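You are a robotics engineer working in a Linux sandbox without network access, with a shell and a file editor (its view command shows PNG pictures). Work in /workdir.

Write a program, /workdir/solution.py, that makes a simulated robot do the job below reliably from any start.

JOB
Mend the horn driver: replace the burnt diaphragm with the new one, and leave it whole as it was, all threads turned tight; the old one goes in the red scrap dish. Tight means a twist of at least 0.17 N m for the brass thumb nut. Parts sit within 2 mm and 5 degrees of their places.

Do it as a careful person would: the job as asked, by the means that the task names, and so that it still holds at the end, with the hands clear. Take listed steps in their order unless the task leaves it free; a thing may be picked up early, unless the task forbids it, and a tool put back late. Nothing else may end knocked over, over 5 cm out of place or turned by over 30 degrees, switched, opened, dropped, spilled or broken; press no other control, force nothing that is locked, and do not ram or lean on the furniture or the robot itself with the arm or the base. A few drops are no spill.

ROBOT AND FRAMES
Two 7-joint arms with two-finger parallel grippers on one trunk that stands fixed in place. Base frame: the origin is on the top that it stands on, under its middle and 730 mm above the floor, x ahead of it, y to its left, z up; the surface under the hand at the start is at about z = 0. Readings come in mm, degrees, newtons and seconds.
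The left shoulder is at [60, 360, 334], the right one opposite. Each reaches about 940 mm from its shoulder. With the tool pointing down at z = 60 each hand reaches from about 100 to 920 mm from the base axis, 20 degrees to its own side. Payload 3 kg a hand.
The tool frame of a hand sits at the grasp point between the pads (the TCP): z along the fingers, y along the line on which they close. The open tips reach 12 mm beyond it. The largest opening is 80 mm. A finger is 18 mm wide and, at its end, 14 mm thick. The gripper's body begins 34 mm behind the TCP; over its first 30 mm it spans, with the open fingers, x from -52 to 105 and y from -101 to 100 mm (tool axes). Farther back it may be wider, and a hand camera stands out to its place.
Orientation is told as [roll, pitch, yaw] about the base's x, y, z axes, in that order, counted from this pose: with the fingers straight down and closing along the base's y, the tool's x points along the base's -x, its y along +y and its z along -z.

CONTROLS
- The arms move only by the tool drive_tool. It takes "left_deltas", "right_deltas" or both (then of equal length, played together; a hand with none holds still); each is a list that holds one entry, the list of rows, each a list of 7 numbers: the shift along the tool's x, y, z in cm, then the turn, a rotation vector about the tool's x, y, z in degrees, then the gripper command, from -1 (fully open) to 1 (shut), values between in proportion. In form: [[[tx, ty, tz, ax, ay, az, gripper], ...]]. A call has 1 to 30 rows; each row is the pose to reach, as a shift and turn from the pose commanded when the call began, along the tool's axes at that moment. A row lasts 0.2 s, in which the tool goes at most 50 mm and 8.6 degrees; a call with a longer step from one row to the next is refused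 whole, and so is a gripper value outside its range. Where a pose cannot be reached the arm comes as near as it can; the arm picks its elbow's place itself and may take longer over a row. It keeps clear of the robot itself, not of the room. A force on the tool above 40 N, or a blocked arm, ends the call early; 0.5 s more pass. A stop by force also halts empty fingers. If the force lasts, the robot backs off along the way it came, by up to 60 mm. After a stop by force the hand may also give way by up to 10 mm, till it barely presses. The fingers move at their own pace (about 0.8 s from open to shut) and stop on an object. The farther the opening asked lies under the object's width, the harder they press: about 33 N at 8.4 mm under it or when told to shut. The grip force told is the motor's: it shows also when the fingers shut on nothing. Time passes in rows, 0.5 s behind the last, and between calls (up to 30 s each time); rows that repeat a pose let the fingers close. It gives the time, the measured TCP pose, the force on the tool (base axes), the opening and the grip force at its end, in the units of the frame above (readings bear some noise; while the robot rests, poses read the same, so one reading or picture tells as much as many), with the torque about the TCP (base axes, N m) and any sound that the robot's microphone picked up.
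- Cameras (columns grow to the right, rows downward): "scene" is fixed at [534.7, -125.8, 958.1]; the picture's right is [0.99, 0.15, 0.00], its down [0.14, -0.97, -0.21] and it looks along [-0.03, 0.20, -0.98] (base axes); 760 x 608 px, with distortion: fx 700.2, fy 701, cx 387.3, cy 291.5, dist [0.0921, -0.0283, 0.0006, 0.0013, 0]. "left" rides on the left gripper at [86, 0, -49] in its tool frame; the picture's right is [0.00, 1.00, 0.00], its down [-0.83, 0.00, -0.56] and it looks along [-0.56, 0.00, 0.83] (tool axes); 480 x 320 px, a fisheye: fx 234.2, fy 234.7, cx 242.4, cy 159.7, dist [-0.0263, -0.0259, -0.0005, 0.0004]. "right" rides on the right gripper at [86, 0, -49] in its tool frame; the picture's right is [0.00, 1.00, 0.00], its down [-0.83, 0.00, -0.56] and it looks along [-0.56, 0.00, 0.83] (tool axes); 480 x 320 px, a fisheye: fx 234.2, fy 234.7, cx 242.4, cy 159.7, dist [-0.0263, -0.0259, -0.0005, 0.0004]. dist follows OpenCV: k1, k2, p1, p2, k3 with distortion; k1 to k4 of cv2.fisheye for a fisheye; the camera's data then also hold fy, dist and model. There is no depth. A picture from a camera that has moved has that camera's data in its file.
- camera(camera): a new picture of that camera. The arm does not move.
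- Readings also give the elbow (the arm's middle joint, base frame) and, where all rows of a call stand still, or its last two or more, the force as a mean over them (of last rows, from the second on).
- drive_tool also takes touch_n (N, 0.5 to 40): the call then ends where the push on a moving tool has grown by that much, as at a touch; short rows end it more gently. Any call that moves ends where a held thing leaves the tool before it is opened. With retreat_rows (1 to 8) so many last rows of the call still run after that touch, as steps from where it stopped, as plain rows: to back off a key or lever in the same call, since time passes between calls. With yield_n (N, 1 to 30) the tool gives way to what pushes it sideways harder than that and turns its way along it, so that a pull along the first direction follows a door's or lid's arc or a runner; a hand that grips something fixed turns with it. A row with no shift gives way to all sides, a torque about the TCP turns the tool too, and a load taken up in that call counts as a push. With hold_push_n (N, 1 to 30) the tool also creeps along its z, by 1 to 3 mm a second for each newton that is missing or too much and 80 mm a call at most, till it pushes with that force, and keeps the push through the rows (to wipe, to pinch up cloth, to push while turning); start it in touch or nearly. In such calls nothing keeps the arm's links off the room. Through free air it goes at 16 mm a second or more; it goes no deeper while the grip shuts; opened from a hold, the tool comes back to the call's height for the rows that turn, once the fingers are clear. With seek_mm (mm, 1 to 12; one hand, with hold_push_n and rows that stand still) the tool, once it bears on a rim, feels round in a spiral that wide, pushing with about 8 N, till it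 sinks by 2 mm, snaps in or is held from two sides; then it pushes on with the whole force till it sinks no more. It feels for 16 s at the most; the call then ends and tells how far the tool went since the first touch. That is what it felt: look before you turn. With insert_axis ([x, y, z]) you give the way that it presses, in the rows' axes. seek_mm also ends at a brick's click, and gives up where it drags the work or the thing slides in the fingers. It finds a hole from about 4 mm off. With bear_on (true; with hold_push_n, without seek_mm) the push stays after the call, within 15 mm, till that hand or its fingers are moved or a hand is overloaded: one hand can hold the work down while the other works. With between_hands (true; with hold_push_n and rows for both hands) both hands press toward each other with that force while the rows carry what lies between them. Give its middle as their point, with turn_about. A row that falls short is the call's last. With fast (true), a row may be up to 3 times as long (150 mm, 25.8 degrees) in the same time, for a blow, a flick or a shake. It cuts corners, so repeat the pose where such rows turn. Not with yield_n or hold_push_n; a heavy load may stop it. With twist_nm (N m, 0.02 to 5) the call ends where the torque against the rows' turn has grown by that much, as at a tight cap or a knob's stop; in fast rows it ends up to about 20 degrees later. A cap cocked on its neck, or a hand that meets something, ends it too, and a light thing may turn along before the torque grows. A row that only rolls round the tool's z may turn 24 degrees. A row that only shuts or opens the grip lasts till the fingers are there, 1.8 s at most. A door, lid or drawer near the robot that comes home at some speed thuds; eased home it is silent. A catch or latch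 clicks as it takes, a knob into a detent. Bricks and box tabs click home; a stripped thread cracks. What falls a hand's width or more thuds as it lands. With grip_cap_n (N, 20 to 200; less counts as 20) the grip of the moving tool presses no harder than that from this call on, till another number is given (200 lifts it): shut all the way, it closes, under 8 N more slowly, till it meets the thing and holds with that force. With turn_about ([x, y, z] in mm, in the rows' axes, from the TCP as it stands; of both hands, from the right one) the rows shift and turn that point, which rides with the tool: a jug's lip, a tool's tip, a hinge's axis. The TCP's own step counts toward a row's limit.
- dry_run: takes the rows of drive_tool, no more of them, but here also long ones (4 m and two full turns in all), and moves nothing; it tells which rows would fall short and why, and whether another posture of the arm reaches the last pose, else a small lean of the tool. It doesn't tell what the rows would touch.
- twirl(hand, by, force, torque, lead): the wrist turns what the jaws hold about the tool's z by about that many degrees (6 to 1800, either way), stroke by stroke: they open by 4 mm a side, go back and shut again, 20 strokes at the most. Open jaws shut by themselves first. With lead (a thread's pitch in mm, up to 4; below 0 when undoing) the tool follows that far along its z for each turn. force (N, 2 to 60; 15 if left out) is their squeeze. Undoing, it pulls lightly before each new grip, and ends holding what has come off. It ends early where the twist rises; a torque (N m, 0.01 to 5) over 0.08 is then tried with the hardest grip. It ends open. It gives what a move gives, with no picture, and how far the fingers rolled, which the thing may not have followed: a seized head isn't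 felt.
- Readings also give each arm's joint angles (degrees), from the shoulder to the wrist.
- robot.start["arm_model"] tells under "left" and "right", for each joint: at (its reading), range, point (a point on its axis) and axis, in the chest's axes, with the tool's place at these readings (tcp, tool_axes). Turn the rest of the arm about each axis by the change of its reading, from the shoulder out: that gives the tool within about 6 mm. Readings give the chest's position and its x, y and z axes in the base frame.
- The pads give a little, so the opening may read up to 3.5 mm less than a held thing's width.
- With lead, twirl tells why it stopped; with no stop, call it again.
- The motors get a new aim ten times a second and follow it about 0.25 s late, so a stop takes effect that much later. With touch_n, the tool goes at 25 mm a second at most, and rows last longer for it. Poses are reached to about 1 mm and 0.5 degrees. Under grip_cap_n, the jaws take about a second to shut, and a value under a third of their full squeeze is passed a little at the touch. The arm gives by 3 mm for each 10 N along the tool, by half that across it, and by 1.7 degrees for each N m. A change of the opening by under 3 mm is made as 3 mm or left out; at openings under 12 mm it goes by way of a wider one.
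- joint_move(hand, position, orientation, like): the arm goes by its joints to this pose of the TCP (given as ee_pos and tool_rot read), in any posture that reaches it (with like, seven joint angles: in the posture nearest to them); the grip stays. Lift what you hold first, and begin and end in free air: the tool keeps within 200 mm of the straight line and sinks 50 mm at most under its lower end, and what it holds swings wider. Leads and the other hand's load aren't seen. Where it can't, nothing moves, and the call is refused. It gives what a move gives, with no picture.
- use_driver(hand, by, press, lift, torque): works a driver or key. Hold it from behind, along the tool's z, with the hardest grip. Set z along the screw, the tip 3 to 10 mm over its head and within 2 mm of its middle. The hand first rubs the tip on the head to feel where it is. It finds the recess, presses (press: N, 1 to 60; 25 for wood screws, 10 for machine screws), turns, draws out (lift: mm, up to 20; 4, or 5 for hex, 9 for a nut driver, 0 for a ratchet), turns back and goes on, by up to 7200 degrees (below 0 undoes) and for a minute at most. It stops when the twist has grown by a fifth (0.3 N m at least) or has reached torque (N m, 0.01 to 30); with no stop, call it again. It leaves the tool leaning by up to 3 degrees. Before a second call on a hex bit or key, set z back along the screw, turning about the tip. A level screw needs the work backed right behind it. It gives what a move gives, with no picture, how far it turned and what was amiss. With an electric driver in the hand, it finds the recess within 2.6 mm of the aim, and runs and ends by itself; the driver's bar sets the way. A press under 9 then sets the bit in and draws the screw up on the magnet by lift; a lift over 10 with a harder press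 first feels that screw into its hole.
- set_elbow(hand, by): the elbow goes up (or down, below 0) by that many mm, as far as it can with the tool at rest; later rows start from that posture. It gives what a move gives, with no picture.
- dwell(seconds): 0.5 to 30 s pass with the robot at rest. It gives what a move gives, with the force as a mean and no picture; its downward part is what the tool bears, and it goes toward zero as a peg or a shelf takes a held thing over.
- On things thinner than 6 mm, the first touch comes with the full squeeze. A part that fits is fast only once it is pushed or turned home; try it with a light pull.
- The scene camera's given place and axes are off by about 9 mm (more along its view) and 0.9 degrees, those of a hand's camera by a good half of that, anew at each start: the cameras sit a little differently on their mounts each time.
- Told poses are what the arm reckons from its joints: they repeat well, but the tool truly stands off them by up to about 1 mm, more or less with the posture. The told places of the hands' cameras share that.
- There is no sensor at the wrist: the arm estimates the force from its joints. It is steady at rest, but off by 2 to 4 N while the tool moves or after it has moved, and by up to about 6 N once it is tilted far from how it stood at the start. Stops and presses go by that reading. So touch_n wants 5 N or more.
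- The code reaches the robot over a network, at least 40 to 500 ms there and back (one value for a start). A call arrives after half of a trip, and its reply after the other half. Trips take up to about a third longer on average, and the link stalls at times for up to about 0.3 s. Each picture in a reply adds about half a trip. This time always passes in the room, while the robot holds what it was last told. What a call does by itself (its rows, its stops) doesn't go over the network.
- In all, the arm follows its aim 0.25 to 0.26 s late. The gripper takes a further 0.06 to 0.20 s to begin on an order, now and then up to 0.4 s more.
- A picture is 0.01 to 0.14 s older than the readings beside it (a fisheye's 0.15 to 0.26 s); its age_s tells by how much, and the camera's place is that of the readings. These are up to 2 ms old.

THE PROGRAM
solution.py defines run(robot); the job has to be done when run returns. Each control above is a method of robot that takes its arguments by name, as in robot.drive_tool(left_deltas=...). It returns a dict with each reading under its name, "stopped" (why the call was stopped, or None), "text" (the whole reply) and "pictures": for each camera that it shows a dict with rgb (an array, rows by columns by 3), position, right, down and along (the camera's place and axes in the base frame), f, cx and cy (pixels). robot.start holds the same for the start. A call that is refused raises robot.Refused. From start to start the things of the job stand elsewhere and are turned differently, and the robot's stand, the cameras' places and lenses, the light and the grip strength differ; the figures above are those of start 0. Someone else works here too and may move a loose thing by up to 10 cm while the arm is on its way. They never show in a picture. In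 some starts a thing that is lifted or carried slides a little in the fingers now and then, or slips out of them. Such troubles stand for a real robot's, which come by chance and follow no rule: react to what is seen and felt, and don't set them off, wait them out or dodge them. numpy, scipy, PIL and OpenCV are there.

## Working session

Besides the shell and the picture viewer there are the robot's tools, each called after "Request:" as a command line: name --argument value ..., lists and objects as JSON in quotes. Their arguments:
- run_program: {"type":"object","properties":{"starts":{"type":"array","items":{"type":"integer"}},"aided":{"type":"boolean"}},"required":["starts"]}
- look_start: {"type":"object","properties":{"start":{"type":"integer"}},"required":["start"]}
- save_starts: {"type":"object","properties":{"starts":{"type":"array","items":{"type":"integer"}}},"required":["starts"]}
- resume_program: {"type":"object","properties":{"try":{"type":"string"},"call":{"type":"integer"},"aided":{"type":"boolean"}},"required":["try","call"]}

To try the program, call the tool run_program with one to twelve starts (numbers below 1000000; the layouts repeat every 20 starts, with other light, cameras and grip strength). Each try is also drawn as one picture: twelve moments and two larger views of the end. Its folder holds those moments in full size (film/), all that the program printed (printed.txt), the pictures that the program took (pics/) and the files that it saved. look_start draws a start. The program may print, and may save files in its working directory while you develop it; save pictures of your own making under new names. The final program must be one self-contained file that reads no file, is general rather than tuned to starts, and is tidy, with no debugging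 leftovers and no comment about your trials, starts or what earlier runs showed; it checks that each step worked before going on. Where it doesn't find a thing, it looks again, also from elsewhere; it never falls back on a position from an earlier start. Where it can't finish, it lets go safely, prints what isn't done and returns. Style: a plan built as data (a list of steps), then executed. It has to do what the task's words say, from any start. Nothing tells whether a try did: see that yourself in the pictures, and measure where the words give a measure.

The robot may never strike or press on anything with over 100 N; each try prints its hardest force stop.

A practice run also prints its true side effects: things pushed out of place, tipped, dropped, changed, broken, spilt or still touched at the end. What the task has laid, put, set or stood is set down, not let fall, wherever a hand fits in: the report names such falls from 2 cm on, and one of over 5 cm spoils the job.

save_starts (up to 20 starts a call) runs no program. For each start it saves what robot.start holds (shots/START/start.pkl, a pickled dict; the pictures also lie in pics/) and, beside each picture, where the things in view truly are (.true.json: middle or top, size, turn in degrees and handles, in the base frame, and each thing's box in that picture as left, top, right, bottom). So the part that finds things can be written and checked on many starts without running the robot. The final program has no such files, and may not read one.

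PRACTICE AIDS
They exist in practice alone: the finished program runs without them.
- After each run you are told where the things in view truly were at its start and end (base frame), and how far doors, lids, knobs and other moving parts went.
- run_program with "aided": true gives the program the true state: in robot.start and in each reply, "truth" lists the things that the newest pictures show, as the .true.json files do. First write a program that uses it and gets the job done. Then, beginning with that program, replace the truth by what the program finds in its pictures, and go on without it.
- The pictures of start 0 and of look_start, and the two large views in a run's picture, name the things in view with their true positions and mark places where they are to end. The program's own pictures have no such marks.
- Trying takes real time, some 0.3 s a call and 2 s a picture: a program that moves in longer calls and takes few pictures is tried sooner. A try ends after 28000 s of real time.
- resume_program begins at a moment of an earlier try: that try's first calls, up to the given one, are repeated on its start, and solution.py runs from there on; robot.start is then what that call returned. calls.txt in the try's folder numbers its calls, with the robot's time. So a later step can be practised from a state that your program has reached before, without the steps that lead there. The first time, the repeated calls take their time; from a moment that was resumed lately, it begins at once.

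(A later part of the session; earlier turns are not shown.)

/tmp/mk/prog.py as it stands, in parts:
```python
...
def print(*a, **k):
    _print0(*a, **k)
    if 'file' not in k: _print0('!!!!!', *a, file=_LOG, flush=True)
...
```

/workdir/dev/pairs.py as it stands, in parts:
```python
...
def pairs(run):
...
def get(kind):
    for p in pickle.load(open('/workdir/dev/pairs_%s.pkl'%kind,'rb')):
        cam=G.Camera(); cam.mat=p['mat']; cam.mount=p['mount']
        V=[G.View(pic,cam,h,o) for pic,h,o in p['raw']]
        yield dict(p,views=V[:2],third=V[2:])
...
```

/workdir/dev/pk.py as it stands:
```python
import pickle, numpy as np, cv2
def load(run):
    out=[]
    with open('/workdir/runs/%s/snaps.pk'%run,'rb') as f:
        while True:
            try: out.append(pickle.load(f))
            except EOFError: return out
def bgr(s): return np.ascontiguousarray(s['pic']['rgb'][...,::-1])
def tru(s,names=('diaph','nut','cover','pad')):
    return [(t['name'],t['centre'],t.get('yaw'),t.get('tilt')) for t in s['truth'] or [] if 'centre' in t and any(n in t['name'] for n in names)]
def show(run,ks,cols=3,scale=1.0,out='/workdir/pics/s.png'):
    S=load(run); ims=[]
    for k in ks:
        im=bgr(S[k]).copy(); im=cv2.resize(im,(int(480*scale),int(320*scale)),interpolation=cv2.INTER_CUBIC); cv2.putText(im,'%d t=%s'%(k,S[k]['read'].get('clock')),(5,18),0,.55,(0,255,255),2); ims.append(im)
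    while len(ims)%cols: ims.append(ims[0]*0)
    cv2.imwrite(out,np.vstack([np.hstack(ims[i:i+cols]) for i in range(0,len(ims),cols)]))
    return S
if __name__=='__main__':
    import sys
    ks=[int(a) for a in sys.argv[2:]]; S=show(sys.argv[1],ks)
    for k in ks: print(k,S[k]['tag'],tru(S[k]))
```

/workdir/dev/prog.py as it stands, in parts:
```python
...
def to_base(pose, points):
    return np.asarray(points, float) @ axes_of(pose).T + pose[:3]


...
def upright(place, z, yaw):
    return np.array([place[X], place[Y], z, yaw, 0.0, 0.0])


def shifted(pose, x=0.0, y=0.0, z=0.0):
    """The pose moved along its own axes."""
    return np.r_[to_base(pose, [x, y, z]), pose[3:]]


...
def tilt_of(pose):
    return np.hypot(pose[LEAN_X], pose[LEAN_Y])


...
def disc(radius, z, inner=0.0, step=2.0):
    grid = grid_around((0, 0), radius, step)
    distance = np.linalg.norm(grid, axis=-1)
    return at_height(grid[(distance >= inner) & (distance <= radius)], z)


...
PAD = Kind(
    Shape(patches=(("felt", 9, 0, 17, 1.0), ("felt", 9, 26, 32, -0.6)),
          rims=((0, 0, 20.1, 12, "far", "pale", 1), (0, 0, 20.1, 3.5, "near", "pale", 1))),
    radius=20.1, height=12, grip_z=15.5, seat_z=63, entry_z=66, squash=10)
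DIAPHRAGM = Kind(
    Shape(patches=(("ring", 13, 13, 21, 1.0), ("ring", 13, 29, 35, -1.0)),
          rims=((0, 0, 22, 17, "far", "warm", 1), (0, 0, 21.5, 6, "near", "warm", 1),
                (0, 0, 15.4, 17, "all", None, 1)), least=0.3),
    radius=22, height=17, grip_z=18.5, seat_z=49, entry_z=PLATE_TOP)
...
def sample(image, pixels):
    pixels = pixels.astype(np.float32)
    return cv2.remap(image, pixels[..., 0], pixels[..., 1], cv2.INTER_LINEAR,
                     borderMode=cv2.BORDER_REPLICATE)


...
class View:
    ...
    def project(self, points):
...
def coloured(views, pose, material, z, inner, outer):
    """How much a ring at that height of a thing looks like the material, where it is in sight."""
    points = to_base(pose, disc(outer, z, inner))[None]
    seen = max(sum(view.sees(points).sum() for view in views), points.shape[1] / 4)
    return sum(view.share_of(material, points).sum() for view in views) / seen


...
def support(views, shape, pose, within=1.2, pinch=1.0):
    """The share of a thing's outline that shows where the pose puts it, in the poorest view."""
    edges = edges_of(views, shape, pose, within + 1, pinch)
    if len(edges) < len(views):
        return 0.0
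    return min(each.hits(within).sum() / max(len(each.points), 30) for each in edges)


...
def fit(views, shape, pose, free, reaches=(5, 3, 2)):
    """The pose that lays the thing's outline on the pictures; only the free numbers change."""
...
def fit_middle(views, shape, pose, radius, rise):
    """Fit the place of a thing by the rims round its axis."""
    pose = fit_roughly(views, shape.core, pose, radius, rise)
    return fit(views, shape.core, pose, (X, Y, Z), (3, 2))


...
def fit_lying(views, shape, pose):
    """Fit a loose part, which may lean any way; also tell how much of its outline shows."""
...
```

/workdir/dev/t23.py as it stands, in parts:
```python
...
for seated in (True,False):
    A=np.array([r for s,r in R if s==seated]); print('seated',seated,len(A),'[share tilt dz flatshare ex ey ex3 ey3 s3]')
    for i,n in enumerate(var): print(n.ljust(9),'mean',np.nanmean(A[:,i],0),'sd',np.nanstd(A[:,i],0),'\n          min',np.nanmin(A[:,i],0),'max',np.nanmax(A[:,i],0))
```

```bash
cd /workdir/dev; cat > t26.py <<'E'
import pairs,numpy as np,sys
import prog as G
sh=G.DIAPHRAGM.shape
np.set_printoptions(precision=2,suppress=True,linewidth=170)
for p in pairs.get('DIAPHRAGM'):
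    c=np.array(p['true']['centre'])
    g=G.upright(c+(2,-2,0),c[2]-8.5,45); V=p['views']
    pose,share=G.fit_lying(V,sh,g)
    pts=G.to_base(pose,G.disc(21,17,16.5,1.0))[None]
    T=[np.median(G.sample(v.tones,v.project(pts))[0],axis=0) for v in V]
    print(p['run'][-7:],p['k'],p['name'][:3],int(c[2]),'tilt',p['true']['tilt'],round(G.tilt_of(pose)),'s %.2f'%share,'c',np.array([G.coloured([v],pose,'ring',13,13,21) for v in V]),np.array([G.coloured([v],pose,'ring',17,16.5,21) for v in V]),'sc',np.array([G.coloured([v],pose,'scorched',12,0,10) for v in V]),T[0],T[1])
E
time timeout 500 python3 t26.py
```

```text
start34 26 bur 58 tilt 0 1 s 0.84 c [0.62 0.6 ] [0.77 0.74] sc [1. 1.] [ 0.65  0.23 -0.34] [ 0.59  0.1  -0.37]
start34 30 bur 22 tilt 0 5 s 0.74 c [0.65 0.55] [0.75 0.75] sc [1. 1.] [ 0.6   0.15 -0.38] [ 0.63  0.17 -0.46]
start34 33 bur 22 tilt 0 2 s 0.77 c [0.62 0.56] [0.77 0.78] sc [1. 1.] [ 0.62  0.19 -0.42] [ 0.64  0.18 -0.48]
start34 35 new 18 tilt 0 2 s 0.93 c [0.94 0.81] [1. 1.] sc [0. 0.] [ 0.64  0.23 -0.29] [ 0.61  0.14 -0.44]
start34 41 new 58 tilt 0 2 s 0.89 c [0.94 0.82] [1.   0.99] sc [0. 0.] [ 0.66  0.25 -0.32] [ 0.6   0.13 -0.32]
start34 91 bur 22 tilt 0 4 s 0.74 c [0.63 0.54] [0.74 0.75] sc [1. 1.] [ 0.61  0.15 -0.38] [ 0.61  0.15 -0.42]
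start35 29 bur 58 tilt 0 1 s 0.90 c [0.62 0.63] [0.77 0.74] sc [1. 1.] [ 0.6   0.16 -0.27] [ 0.56  0.13 -0.34]
start35 33 bur 22 tilt 0 0 s 0.75 c [0.59 0.65] [0.72 0.76] sc [1. 1.] [ 0.49  0.11 -0.35] [ 0.6   0.15 -0.38]
start35 36 bur 22 tilt 0 7 s 0.67 c [0.6  0.62] [0.71 0.77] sc [1. 1.] [ 0.49  0.12 -0.37] [ 0.6   0.15 -0.39]
start35 38 new 13 tilt 27 24 s 0.88 c [0.03 0.5 ] [0.   0.35] sc [0. 0.] [ 0.23 -0.12  0.04] [ 0.38  0.07 -0.26]
start35 49 bur 22 tilt 0 2 s 0.76 c [0.58 0.62] [0.72 0.77] sc [1. 1.] [ 0.52  0.12 -0.35] [ 0.61  0.17 -0.39]
start35 51 new 13 tilt 27 23 s 0.90 c [0.03 0.75] [0.   0.87] sc [0. 0.] [ 0.21 -0.11  0.01] [ 0.45  0.07 -0.22]
start35 62 bur 22 tilt 0 5 s 0.71 c [0.6  0.64] [0.72 0.78] sc [1. 1.] [ 0.49  0.12 -0.4 ] [ 0.61  0.15 -0.4 ]
start35 64 new 13 tilt 27 24 s 0.89 c [0.03 0.59] [0.   0.57] sc [0.   0.01] [ 0.2  -0.11 -0.01] [ 0.41  0.07 -0.25]
start35 75 bur 22 tilt 0 2 s 0.75 c [0.59 0.61] [0.72 0.77] sc [1. 1.] [ 0.55  0.12 -0.37] [ 0.57  0.15 -0.4 ]
start35 77 new 13 tilt 27 24 s 0.89 c [0.03 0.56] [0.   0.53] sc [0.   0.01] [ 0.26 -0.11  0.03] [ 0.4   0.07 -0.25]
start35 88 bur 22 tilt 0 2 s 0.73 c [0.62 0.62] [0.72 0.77] sc [1. 1.] [ 0.51  0.11 -0.36] [ 0.61  0.16 -0.4 ]
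start35 90 new 13 tilt 27 23 s 0.86 c [0.05 0.6 ] [0.   0.62] sc [0. 0.] [ 0.27 -0.11  0.04] [ 0.41  0.06 -0.25]
start36 29 bur 58 tilt 0 1 s 0.89 c [0.59 0.64] [0.72 0.74] sc [1. 1.] [ 0.55  0.05 -0.39] [ 0.58  0.1  -0.33]
start36 33 bur 22 tilt 0 4 s 0.76 c [0.61 0.54] [0.67 0.7 ] sc [1. 1.] [ 0.51  0.02 -0.29] [ 0.59  0.11 -0.34]
start36 36 bur 22 tilt 0 1 s 0.76 c [0.59 0.53] [0.7  0.71] sc [1. 1.] [ 0.51  0.02 -0.29] [ 0.59  0.12 -0.36]
start36 38 new 12 tilt 24 22 s 0.96 c [0.75 0.85] [0.99 0.99] sc [0. 0.] [ 0.57  0.06 -0.2 ] [ 0.58  0.07 -0.13]
start36 44 new 58 tilt 0 2 s 0.93 c [0.85 0.84] [0.98 0.99] sc [0. 0.] [ 0.59  0.11 -0.35] [ 0.59  0.12 -0.32]
start36 90 bur 22 tilt 0 0 s 0.78 c [0.63 0.52] [0.73 0.71] sc [1. 1.] [ 0.52  0.03 -0.3 ] [ 0.59  0.11 -0.33]
start37 26 bur 58 tilt 0 1 s 0.73 c [0.63 0.56] [0.77 0.7 ] sc [1. 1.] [ 0.62  0.16 -0.33] [ 0.58  0.1  -0.34]
start37 30 bur 22 tilt 0 4 s 0.72 c [0.62 0.59] [0.73 0.71] sc [1. 1.] [ 0.57  0.11 -0.23] [ 0.57  0.11 -0.28]
start37 35 new 13 tilt 25 22 s 0.82 c [0.24 0.81] [0.3  0.99] sc [0.02 0.01] [ 0.44 -0.06 -0.02] [ 0.55  0.06 -0.16]
start37 41 new 58 tilt 0 3 s 0.90 c [0.91 0.86] [1. 1.] sc [0. 0.] [ 0.64  0.21 -0.3 ] [ 0.61  0.15 -0.31]
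start37 91 bur 22 tilt 0 3 s 0.73 c [0.6  0.58] [0.72 0.73] sc [1. 1.] [ 0.57  0.11 -0.23] [ 0.57  0.11 -0.26]
start38 33 bur 58 tilt 0 0 s 0.86 c [0.58 0.6 ] [0.72 0.74] sc [1. 1.] [ 0.54  0.04 -0.52] [ 0.58  0.1  -0.43]
start38 37 bur 22 tilt 0 5 s 0.74 c [0.56 0.61] [0.68 0.74] sc [1. 1.] [ 0.53  0.05 -0.42] [ 0.56  0.08 -0.3 ]
start38 40 new 19 tilt 0 2 s 0.89 c [0.79 0.85] [0.99 1.  ] sc [0. 0.] [ 0.54  0.07 -0.05] [ 0.57  0.11 -0.06]
start38 46 new 58 tilt 0 2 s 0.90 c [0.85 0.85] [0.98 0.99] sc [0. 0.] [ 0.58  0.11 -0.49] [ 0.59  0.13 -0.41]
start38 107 bur 22 tilt 0 4 s 0.76 c [0.56 0.61] [0.69 0.72] sc [1. 1.] [ 0.54  0.07 -0.43] [ 0.56  0.08 -0.35]
start39 32 bur 58 tilt 0 2 s 0.88 c [0.64 0.65] [0.74 0.74] sc [1. 1.] [ 0.6   0.1  -0.31] [ 0.58  0.12 -0.3 ]
start39 36 bur 22 tilt 0 2 s 0.72 c [0.62 0.66] [0.73 0.76] sc [1. 1.] [ 0.58  0.09 -0.29] [ 0.58  0.12 -0.25]
start39 39 new 18 tilt 0 1 s 0.89 c [0.82 0.86] [1. 1.] sc [0. 0.] [ 0.58  0.09 -0.13] [ 0.58  0.13 -0.19]
start39 45 new 58 tilt 0 2 s 0.93 c [0.86 0.91] [1. 1.] sc [0. 0.] [ 0.6   0.13 -0.28] [ 0.6   0.15 -0.28]
start39 91 bur 22 tilt 0 4 s 0.73 c [0.63 0.63] [0.72 0.75] sc [1. 1.] [ 0.59  0.1  -0.29] [ 0.58  0.11 -0.26]
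start40 26 bur 58 tilt 0 1 s 0.87 c [0.63 0.62] [0.77 0.75] sc [1. 1.] [ 0.61  0.16 -0.33] [ 0.58  0.11 -0.38]
start40 30 bur 22 tilt 0 3 s 0.73 c [0.62 0.61] [0.73 0.73] sc [1. 1.] [ 0.55  0.09 -0.31] [ 0.56  0.09 -0.26]
start40 33 new 18 tilt 2 3 s 0.78 c [0.89 0.8 ] [1.   0.99] sc [0. 0.] [ 0.58  0.15 -0.08] [ 0.57  0.12 -0.14]
start40 39 new 58 tilt 0 2 s 0.92 c [0.89 0.89] [0.99 0.99] sc [0. 0.] [ 0.61  0.17 -0.28] [ 0.59  0.14 -0.35]
start40 85 bur 22 tilt 0 4 s 0.73 c [0.6  0.63] [0.71 0.74] sc [1. 1.] [ 0.55  0.08 -0.28] [ 0.56  0.07 -0.26]
start42 35 bur 58 tilt 0 0 s 0.89 c [0.59 0.59] [0.75 0.74] sc [1. 1.] [ 0.62  0.15 -0.36] [ 0.6   0.12 -0.36]
start42 39 bur 22 tilt 0 2 s 0.81 c [0.57 0.6 ] [0.75 0.75] sc [1. 1.] [ 0.59  0.15 -0.29] [ 0.59  0.11 -0.23]
start42 44 new 13 tilt 31 29 s 0.81 c [0.26 0.85] [0.24 0.99] sc [0.   0.02] [ 0.45 -0.07  0.05] [ 0.56  0.06 -0.07]
start42 50 new 58 tilt 0 3 s 0.90 c [0.89 0.86] [1.   0.99] sc [0. 0.] [ 0.65  0.23 -0.34] [ 0.62  0.18 -0.34]
start42 99 bur 22 tilt 0 1 s 0.76 c [0.57 0.61] [0.74 0.75] sc [1. 1.] [ 0.6   0.17 -0.3 ] [ 0.59  0.11 -0.23]
real	0m12.329s
user	0m12.354s
sys	0m0.162s
```

```bash
cd /workdir; grep -H FOUND runs/011_*/log.txt | grep -v "0.0, 0.0\] |" | grep -v felt | cut -c10-200; echo; grep -H -E "HELD" runs/011_*/log.txt | grep -v felt | sed -E 's/runs\/011_start([0-9]+)\/log.txt: +HELD ([a-z ]+) .*err (\[[^]]*\]).*tilt/\1 \2 \3/' | tr '\n' ';'; echo; grep -h HOLD runs/011_*/log.txt | awk '{print $4}' | sort -n | tr '\n' ' '; cat dev/mock.py | head -120
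```

```text
start34/log.txt:    FOUND s=0.61 c=0.58 burnt diaphragm [493.9, 142.6, 12.8, 77.2, -8.2, -4.3] | err [0.2, -1.2, -0.8] true [493.0, 145.0, 22.0] yaw 77.0 tilt 0
start36/log.txt:    FOUND s=0.96 c=0.80 new diaphragm [641.1, 54.0, 4.3, 45.3, 16.6, 15.3] | err [0.3, -0.4, 0.1] true [643.0, 52.0, 12.0] yaw 107.0 tilt 24
start37/log.txt:    FOUND s=0.82 c=0.53 new diaphragm [639.2, 53.4, 3.5, 45.4, 16.7, 15.1] | err [0.4, 0.0, -1.7] true [641.0, 51.0, 13.0] yaw -118.0 tilt 25
start39/log.txt:    FOUND s=0.67 c=0.64 burnt diaphragm [575.6, 156.7, 13.1, 45.0, -8.7, -3.6] | err [0.1, -1.0, -0.5] true [575.0, 159.0, 22.0] yaw 45.0 tilt 0
start42/log.txt:    FOUND s=0.84 c=0.56 new diaphragm [631.6, 50.3, 6.0, 45.1, 20.5, 19.7] | err [0.4, 0.4, 0.4] true [634.0, 47.0, 13.0] yaw -174.0 tilt 31

34 new diaphragm [0.0, -0.5, 0.7] 0;34 cover [0.1, -0.1, 1.3] 0;34 near nut [0.1, -0.3, 1.0] 0;34 far nut [-0.0, 0.3, 1.0] 0;36 new diaphragm [-0.1, 0.4, 0.6] 2;36 cover [-0.7, -0.3, -0.5] 0;36 near nut [-0.3, -0.1, 0.1] 1;36 far nut [0.1, 0.3, -0.1] 0;37 new diaphragm [-0.2, 0.4, -1.1] 3;37 cover [0.8, 0.7, 0.5] 0;37 near nut [-0.2, 0.8, -0.4] 0;37 far nut [0.6, -0.1, 0.2] 0;38 new diaphragm [-0.2, -0.5, -1.5] 1;38 cover [0.7, -0.0, -0.1] 0;38 near nut [0.3, -0.5, -0.3] 0;38 far nut [-0.0, 0.0, 0.5] 0;39 new diaphragm [-0.8, 0.8, 0.3] 0;39 cover [0.1, -0.1, 0.2] 0;39 near nut [0.6, 0.5, 0.2] 0;39 far nut [0.1, 0.6, -0.0] 0;40 new diaphragm [-0.4, -0.4, -0.6] 2;40 cover [-0.6, -0.4, -0.0] 0;40 near nut [-0.3, 0.3, 0.3] 0;40 far nut [-0.5, 0.1, 0.3] 0;42 new diaphragm [-0.4, -0.6, 0.3] 2;42 cover [-0.1, 0.1, 0.1] 0;42 near nut [1.0, 0.0, -0.2] 1;42 far nut [0.3, 0.9, 0.8] 0;
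-20.8, -20.0, -19.4, -18.6, -18.6, -18.5, -18.5, -18.4, -18.4, -18.1, -18.1, -18.0, -17.9, -17.9, -17.8, -17.7, -17.1, -16.1, -16.0, -15.5, -15.4, -15.3, -14.6, -14.1, -14.0, -14.0, -14.0, -13.9, -13.9, -13.8, -13.8, -13.7, -13.6, -13.5, -13.4, -13.2, """Crude stand-in for the robot: checks program logic only."""
import numpy as np, cv2, sys, time, pickle
from scipy.spatial.transform import Rotation as Rot
DOWN=np.diag([-1.,1.,-1.])
def Rz(a): return Rot.from_euler('z',a,degrees=True).as_matrix()
WOOD=np.array([.3,.52,4.9])
def col(r,y,l):
    t=WOOD+[r,y,l]; c=np.exp([t[0],0,-t[1]]); return np.clip(c/c.mean()*np.exp(t[2])-5,0,255)
C=dict(wood=col(0,0,0),mat=col(-.35,-.2,-.37),brass=col(.14,.57,-.7),black=col(-.15,-.35,-1.15),base=col(-.15,-.35,-1.4),plate=col(-.14,-.26,-.25),felt=col(-.13,-.24,0),ring=col(.6,.14,-.45),
       burnt=col(.13,-.14,-1.8),dome=col(-.09,-.25,-.2),dish=col(.74,-.23,-.45),rim=col(.7,-.23,-.7),hole=col(0,0,-2.3),steel=col(-.14,-.26,0.1),paper=col(-.13,-.25,-.1),finger=col(-.15,-.35,-1.8),stand=col(.14,-.05,-.5))
def cyl(x,y,r,z0,z1,c): return ('c',x,y,r,z0,z1,C[c])
def box(x0,x1,y0,y1,z0,z1,c): return ('b',np.array([x0,y0,z0]),np.array([x1,y1,z1]),C[c])
class Body:
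    def __init__(s,name,prims,p,R,r=0,h=0): s.name,s.prims,s.p,s.R,s.r,s.h=name,prims,np.array(p,float),R,r,h; s.turns=None
def hit(prim,o,d):
    with np.errstate(all='ignore'):
        if prim[0]=='b':
            t0=(prim[1]-o)/d; t1=(prim[2]-o)/d; lo=np.minimum(t0,t1); a=lo.max(1); b=np.maximum(t0,t1).min(1); top=lo.argmax(1)==2
        else:
            _,x,y,r,z0,z1,_=prim; q=o[:2]-[x,y]; A=(d[:,:2]**2).sum(1); B=d[:,:2]@q; D=np.sqrt(B*B-A*(q@q-r*r))
            za,zb=(z0-o[2])/d[:,2],(z1-o[2])/d[:,2]; zl=np.minimum(za,zb); s0=(-B-D)/A
            a=np.maximum(s0,zl); b=np.minimum((-B+D)/A,np.maximum(za,zb)); top=zl>s0
        return np.where((a<b)&(a>0),a,np.inf),top
class Mock:
    class Refused(Exception): pass
    def __init__(s,seed=0,new=(563,27,9,0),dish=(575,158,45),events=()):
        s.rng=np.random.default_rng(seed); s.events=list(events); s.clock=0; s.calls=0; s.pics=0
        D=np.array([417,7,0.]); R=Rz(45); s.D,s.DR=D,R
        s.fixed=[Body('table',[box(-900,900,-230,900,-30,0,'mat')],D,R),
          Body('board',[box(-275,275,-115,105,0,9,'wood'),cyl(125,-50,19,9,16,'stand')],D,R),
          Body('driver',[box(-52,52,-52,52,9,17,'base'),cyl(0,0,48.1,17,50,'base'),cyl(0,0,48.1,50,54.8,'plate'),cyl(0,0,13.6,50,54.9,'hole')]+[cyl(x,y,2.75,17,17.5,'steel') for x in(-44,44) for y in(-44,44)]+[cyl(x,0,2.3,55,92,'steel') for x in(-39,39)],D,R),
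          Body('leaflet',[box(-200,200,0,3,0,300,'paper')],D+R@[60,180,0],R@Rot.from_euler('x',-28,degrees=True).as_matrix())]
        s.dish=Body('dish',[box(-47,47,-65,65,9,13,'dish'),box(-47.5,-42,-65,65,9,31,'rim'),box(42,47.5,-65,65,9,31,'rim'),box(-47,47,-65,-60,9,31,'rim'),box(-47,47,60,65,9,31,'rim')],[dish[0],dish[1],0],Rz(dish[2]))
        nut=[cyl(0,0,12.15,3,14,'brass'),cyl(0,0,7,0,3,'brass'),cyl(0,0,3.15,-.05,14.05,'hole')]
        dia=lambda c:[cyl(0,0,21.8,6,17,'ring'),cyl(0,0,13,0,6,'stand'),cyl(0,0,15.4,7,17.05,c)]
        s.parts={b.name:b for b in [Body('n0',nut,D+R@[-39,0,79],R,12.2,14),Body('n1',nut,D+R@[39,0,79],R,12.2,14),
          Body('cover',[cyl(0,0,26.8,0,24,'black'),box(-39,39,-8,8,0,24,'black')]+[cyl(x,0,8.85,0,24,'black') for x in(-39,39)]+[cyl(x,0,3.2,-.05,24.05,'hole') for x in(-39,39)],D+[0,0,55],R,26.8,24),
          Body('pad',[cyl(0,0,20.1,3.5,12,'felt'),cyl(0,0,15,0,4,'felt')],D+[0,0,63],R,20.1,12),Body('burnt',dia('burnt'),D+[0,0,49],R,22,17),
          Body('new',dia('dome'),new[:3],Rot.from_rotvec(R[:,0]*new[3],degrees=True).as_matrix(),22,17)]}
        for n in('n0','n1'): s.parts[n].turns=6.02
        s.p={'right':np.array([520,-200,310.]),'left':np.array([540,240,320.])}; s.R={k:DOWN.copy() for k in s.p}; s.open={k:80. for k in s.p}
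        s.held=None; s.force=0; s.tz=0; s.carry=0
        s.mount=s.rng.normal(0,1,6)*[2,1.5,7,.4,.4,.3]
        u,v=np.meshgrid(np.arange(480),np.arange(320)); x,y=(u-242.4)/234.2,(v-159.7)/234.7; r=np.hypot(x,y)+1e-9; s.k=[-0.0263,-0.0259,-0.0005,0.0004]
        th=np.linspace(0,1.45,500); a=np.interp(r,th*np.polyval(s.k[::-1]+[1],th**2),th); s.rays=np.stack([np.sin(a)*x/r,np.sin(a)*y/r,np.cos(a)],-1)
        s.start=s.reply(None)
    def reply(s,stopped):
        o=dict(stopped=stopped,clock=round(s.clock,1),text='',pictures={})
        for k in s.p:
            o.update({k+'_ee_pos':(s.p[k]+s.rng.normal(0,.1,3)).round(1).tolist(),k+'_tool_rot':Rot.from_matrix(s.R[k]@DOWN).as_euler('xyz',degrees=True).round(1).tolist(),k+'_opening':round(s.open[k],1),
                      k+'_finger_force':s.force,k+'_torque':[0,0,s.tz],k+'_wrist_force':[0,0,0],k+'_joint angles':[0]*7})
        return o
    def camera(s,camera):
        s.pics+=1
        if camera=='scene':
            A=Rot.from_matrix(np.array([[0.99,0.15,0],[0.14,-0.97,-0.21],[-0.03,0.2,-0.98]]).T).as_matrix(); e=np.array([534.7,-125.8,958.1]); u,v=np.meshgrid(np.arange(760),np.arange(608))
            rays=np.stack([(u-380)/700,(v-300)/700,1+0*u],-1); pic=dict(f=700,fy=700,cx=380,cy=300,dist=[0]*5,model='radial'); te,tA=e+5,A; fingers=[]
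        else:
            R=s.R['right']; A=R@Rot.from_matrix(np.array([[0,1,0],[-.83,0,-.56],[-.56,0,.83]]).T).as_matrix(); e=s.p['right']+R@[86,0,-49]; rays=s.rays
            pic=dict(f=234.2,fy=234.7,cx=242.4,cy=159.7,dist=s.k,model='fisheye'); te,tA=e+A@s.mount[:3],A@Rot.from_rotvec(s.mount[3:],degrees=True).as_matrix()
            w=s.open['right']/2; fingers=[Body('f',[box(-9,9,w,w+14,-40,8.9,'finger'),box(-9,9,-w-14,-w,-40,8.9,'finger')],s.p['right'],R)]
        d=rays.reshape(-1,3)@tA.T; d/=np.linalg.norm(d,axis=1)[:,None]; best=np.full(len(d),np.inf); im=np.tile(col(.35,.1,-.3),(len(d),1))
        for b in s.fixed+[s.dish]+list(s.parts.values())+fingers:
            rad=110 if b.name in('driver','dish','f') else 60 if b.r else 1e5; c=b.p-te; n=np.linalg.norm(c)
            idx=np.flatnonzero(d@c/n>np.sqrt(1-rad**2/n**2)) if n>rad else np.arange(len(d))
            o=(te-b.p)@b.R; dl=d[idx]@b.R
            for prim in b.prims:
                t,top=hit(prim,o,dl); m=t<best[idx]; best[idx[m]]=t[m]; im[idx[m]]=prim[-1]*np.where(top[m],1,.8)[:,None]
        im=cv2.GaussianBlur(im.reshape(rays.shape).astype(np.float32),(0,0),.8)+s.rng.normal(0,1.5,rays.shape)
        pic.update(rgb=np.clip(im,0,255).astype(np.uint8),position=e,right=A[:,0],down=A[:,1],along=A[:,2])
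        return dict(stopped=None,pictures={camera:pic},text='')
    def floor(s,b,seek=False):
        q=(b.p-s.D)@s.DR; tol=4 if seek else 1.2
        if b.name[0]=='n' and b.name!='new':
            for x in(-39,39):
                e=np.hypot(q[0]-x,q[1])
                if e<tol: return 85,s.D+s.DR@[x,0,0]
                if e<12: return 92,None
        elif np.hypot(*q[:2])<30:
            z,entry=dict(cover=(55,92),pad=(63,66),new=(49,55),burnt=(49,55))[b.name]
            return (z,s.D) if np.hypot(*q[:2])<tol else (entry,None)
        if (np.abs(((b.p-s.dish.p)@s.dish.R)[:2])<[40,58]).all(): return 13,None
        return (9 if abs(q[0])<275 and abs(q[1]+5)<110 else 0),None
    def drive_tool(s,left_deltas=None,right_deltas=None,**kw):
        k='left' if left_deltas else 'right'; rows=np.array((left_deltas or right_deltas)[0],float); s.calls+=1
        assert 1<=len(rows)<=30 and np.abs(rows[:,6]).max()<=1
        p0,R0=s.p[k].copy(),s.R[k].copy(); prev=np.zeros(7); stopped=None
        for row in rows:
            st=np.abs(row-prev); roll=st[3:5].max()<1e-3 and st[:2].max()<1e-3
            if np.linalg.norm(st[:3])>5 or np.linalg.norm(st[3:6])>(24 if roll else 8.6): raise s.Refused('step %s'%st)
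            prev=row
        s.clock+=.7
        for row in rows:
            s.clock+=.2; p=p0+R0@row[:3]*10; R=R0@Rot.from_rotvec(row[3:6],degrees=True).as_matrix(); want=40*(1-row[6]); b=s.held
            dy=Rot.from_matrix(R@s.R[k].T).as_rotvec(degrees=True)[2]; moved=np.linalg.norm(p-s.p[k])
            if k=='left': s.p[k],s.R[k],s.open[k]=p,R,want; continue
            if b is not None and b.turns is not None:
                if p[2]>s.p[k][2]+.5 and 'touch_n' in kw: stopped='touch'; break
                b.turns=min(6.06,b.turns-dy/360); b.p[2]=85-min(6,b.turns); s.tz=.35 if b.turns>6.05 and dy<0 else s.tz
                if b.turns<0: b.turns=None; s.rel=(R.T@(b.p-p),R.T@b.R)
            elif b is not None:
                old=b.p.copy(); b.p=p+R@s.rel[0]; b.R=R@s.rel[1]; z,c=s.floor(b,'seek_mm' in kw)
                if 'seek_mm' in kw and c is not None: p=p+np.r_[c[:2],z]-b.p; b.p=np.r_[c[:2],z]; s.p[k]=p; stopped='sank'; break
                if b.p[2]<z-.3 and b.p[2]<old[2]-1e-3:
                    if 'touch_n' not in kw: print('   !! crash',b.name)
                    p=p+[0,0,z-b.p[2]]; b.p[2]=z; s.p[k],s.R[k]=p,R; stopped='touch'; break
                if c is not None and abs(b.p[2]-z)<1 and z==85 and dy<-1: b.turns=0.
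                s.carry+=moved
            s.p[k],s.R[k]=p,R
            for e in s.events[:]:
                if e(s): s.events.remove(e)
            if b is not None and s.held is None: s.open[k]=want; stopped='left the tool'; break
            if b is not None and want>2*b.r:
                s.held=None; s.tz=0; s.force=0
                if b.turns is None:
                    z,c=s.floor(b)
                    if b.p[2]-z>3: print('   !! fell',b.name,b.p[2]-z)
                    b.p[2]=z
                    if c is not None: b.p[:2]=c[:2]; b.turns=0. if z==85 else None
            if s.held is None:
```

```bash
cd /workdir/dev; cat > t27.py <<'E'
import pairs,numpy as np,sys
from dataclasses import replace
import prog as G
P=G.PAD.shape
var={'old':P,
 'A':replace(P,rims=((0,0,20.0,12,'all',None,1),(0,0,20.0,3.0,'near','tint',-1))),
 'B':replace(P,rims=((0,0,20.0,12,'far','pale',1),(0,0,20.0,3.0,'near','tint',-1))),
 'C':replace(P,rims=((0,0,20.0,12,'far',None,1),(0,0,20.0,12,'near','pale',1),(0,0,20.0,3.0,'near','tint',-1))),
 'D':replace(P,rims=((0,0,20.0,12,'far',None,1),(0,0,20.0,3.0,'near','tint',-1))),
 'top':replace(P,rims=((0,0,20.1,12,'all','pale',1),)),
}
R=[]
for p in pairs.get('PAD'):
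    c=np.array(p['true']['centre']); row=[]; seated=60<c[2]<70
    drv=G.fit(p['views'],G.MAGNET,p['driver'],(0,1,3)) if seated else p['driver']
    for n,sh in var.items():
        if seated: pose=G.fit_middle(p['views'],sh,G.shifted(drv,z=63),4,6); share=G.support(p['views'],sh,pose)
        else: pose,share=G.fit_lying(p['views'],sh,G.upright(c+(6,-5,0),c[2]-6,45))
        flat=G.fit(p['views'],sh,G.upright(pose,c[2]-6+p['driver'][2],45),(0,1),(3,2))
        row.append([share,G.tilt_of(pose),G.to_base(pose,(0,0,6))[2]-c[2]-p['driver'][2],G.support(p['views'],sh,flat),*(flat[:2]-c[:2]),*(G.fit(p['views']+p['third'],sh,flat,(0,1),(3,2))[:2]-c[:2]),G.support(p['third'],sh,flat,3.0) if p['third'] else np.nan])
    R.append((seated,row))
np.set_printoptions(precision=2,suppress=True,linewidth=170)
for seated in (True,False):
    A=np.array([r for s,r in R if s==seated]); print('seated',seated,len(A),'[share tilt dz flatshare ex ey ex3 ey3 s3]')
    for i,n in enumerate(var): print(n.ljust(4),'mean',np.nanmean(A[:,i],0),'\n      min',np.nanmin(A[:,i],0),'max',np.nanmax(A[:,i],0))
E
time timeout 500 python3 t27.py
```

```text
seated True 19 [share tilt dz flatshare ex ey ex3 ey3 s3]
old  mean [ 0.87  0.   -0.75  0.79  0.3  -0.7   0.16 -0.69  0.89] 
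      min [ 0.64  0.   -1.93  0.44 -0.68 -1.71 -0.67 -1.47  0.72] max [ 1.    0.   -0.14  1.    0.89 -0.02  0.87 -0.04  0.96]
A    mean [ 0.82  0.   -0.66  0.77  0.38 -0.76  0.26 -0.75  0.89] 
      min [ 0.59  0.   -2.36  0.46 -0.51 -1.72 -0.5  -1.66  0.51] max [ 0.94  0.   -0.07  0.94  0.99 -0.1   0.99 -0.11  0.97]
B    mean [ 0.87  0.   -0.54  0.82  0.34 -0.69  0.23 -0.67  0.87] 
      min [ 0.64  0.   -1.76  0.48 -0.57 -1.62 -0.56 -1.47  0.66] max [ 1.    0.    0.06  1.    0.93 -0.03  0.93 -0.03  0.96]
C    mean [ 0.8   0.   -0.66  0.75  0.37 -0.76  0.24 -0.75  0.88] 
      min [ 0.57  0.   -2.31  0.41 -0.5  -1.71 -0.51 -1.65  0.54] max [ 0.94  0.   -0.07  0.91  0.97 -0.09  0.97 -0.12  0.97]
D    mean [ 0.91  0.   -0.42  0.86  0.35 -0.65  0.23 -0.63  0.9 ] 
      min [ 0.7   0.   -1.7   0.46 -0.57 -1.66 -0.57 -1.46  0.54] max [1.   0.   0.07 1.   0.95 0.02 0.95 0.03 1.  ]
top  mean [ 0.71  0.   -0.84  0.69  0.45 -0.83  0.33 -0.82  0.85] 
      min [ 0.4   0.   -1.98  0.42 -0.45 -1.9  -0.46 -1.82  0.66] max [ 0.92  0.   -0.15  0.92  0.96 -0.08  0.93 -0.11  0.94]
seated False 11 [share tilt dz flatshare ex ey ex3 ey3 s3]
old  mean [ 0.77  8.96 -0.08  0.73  0.44 -0.55  0.13 -0.71  0.99] 
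      min [ 0.66  3.49 -1.07  0.56 -0.09 -1.1  -0.43 -1.29  0.92] max [ 0.86 14.52  0.95  0.8   1.32 -0.13  0.82 -0.05  1.  ]
A    mean [ 0.82  2.96 -0.49  0.81  0.43 -0.63  0.23 -0.73  0.98] 
      min [ 0.71  0.42 -0.84  0.65 -0.11 -1.18 -0.21 -1.36  0.8 ] max [ 0.88  5.1  -0.18  0.87  1.28 -0.11  0.93 -0.08  1.  ]
B    mean [ 0.79  8.27  0.08  0.77  0.41 -0.54  0.22 -0.61  0.98] 
      min [ 0.64  3.31 -0.79  0.58 -0.11 -1.07 -0.33 -1.19  0.76] max [ 0.88 13.8   1.03  0.84  1.24 -0.07  0.9  -0.01  1.  ]
C    mean [ 0.83  3.28 -0.51  0.82  0.43 -0.64  0.24 -0.74  0.97] 
      min [ 0.75  2.01 -0.86  0.67 -0.1  -1.19 -0.21 -1.37  0.77] max [ 0.88  4.88 -0.18  0.87  1.28 -0.11  0.89 -0.08  1.  ]
D    mean [ 0.8   8.13  0.12  0.77  0.43 -0.53  0.23 -0.6   0.97] 
      min [ 0.68  1.97 -0.69  0.66 -0.11 -1.07 -0.3  -1.19  0.74] max [ 0.88 14.07  1.05  0.84  1.24 -0.07  0.9   0.    1.  ]
top  mean [ 0.95  1.48 -0.74  0.94  0.44 -0.74  0.27 -0.84  0.98] 
      min [ 0.76  0.2  -1.05  0.72 -0.03 -1.28 -0.16 -1.43  0.92] max [ 1.    2.28 -0.38  1.    1.26 -0.23  1.01 -0.21  1.  ]
real	0m26.444s
user	0m26.448s
sys	0m0.183s
```

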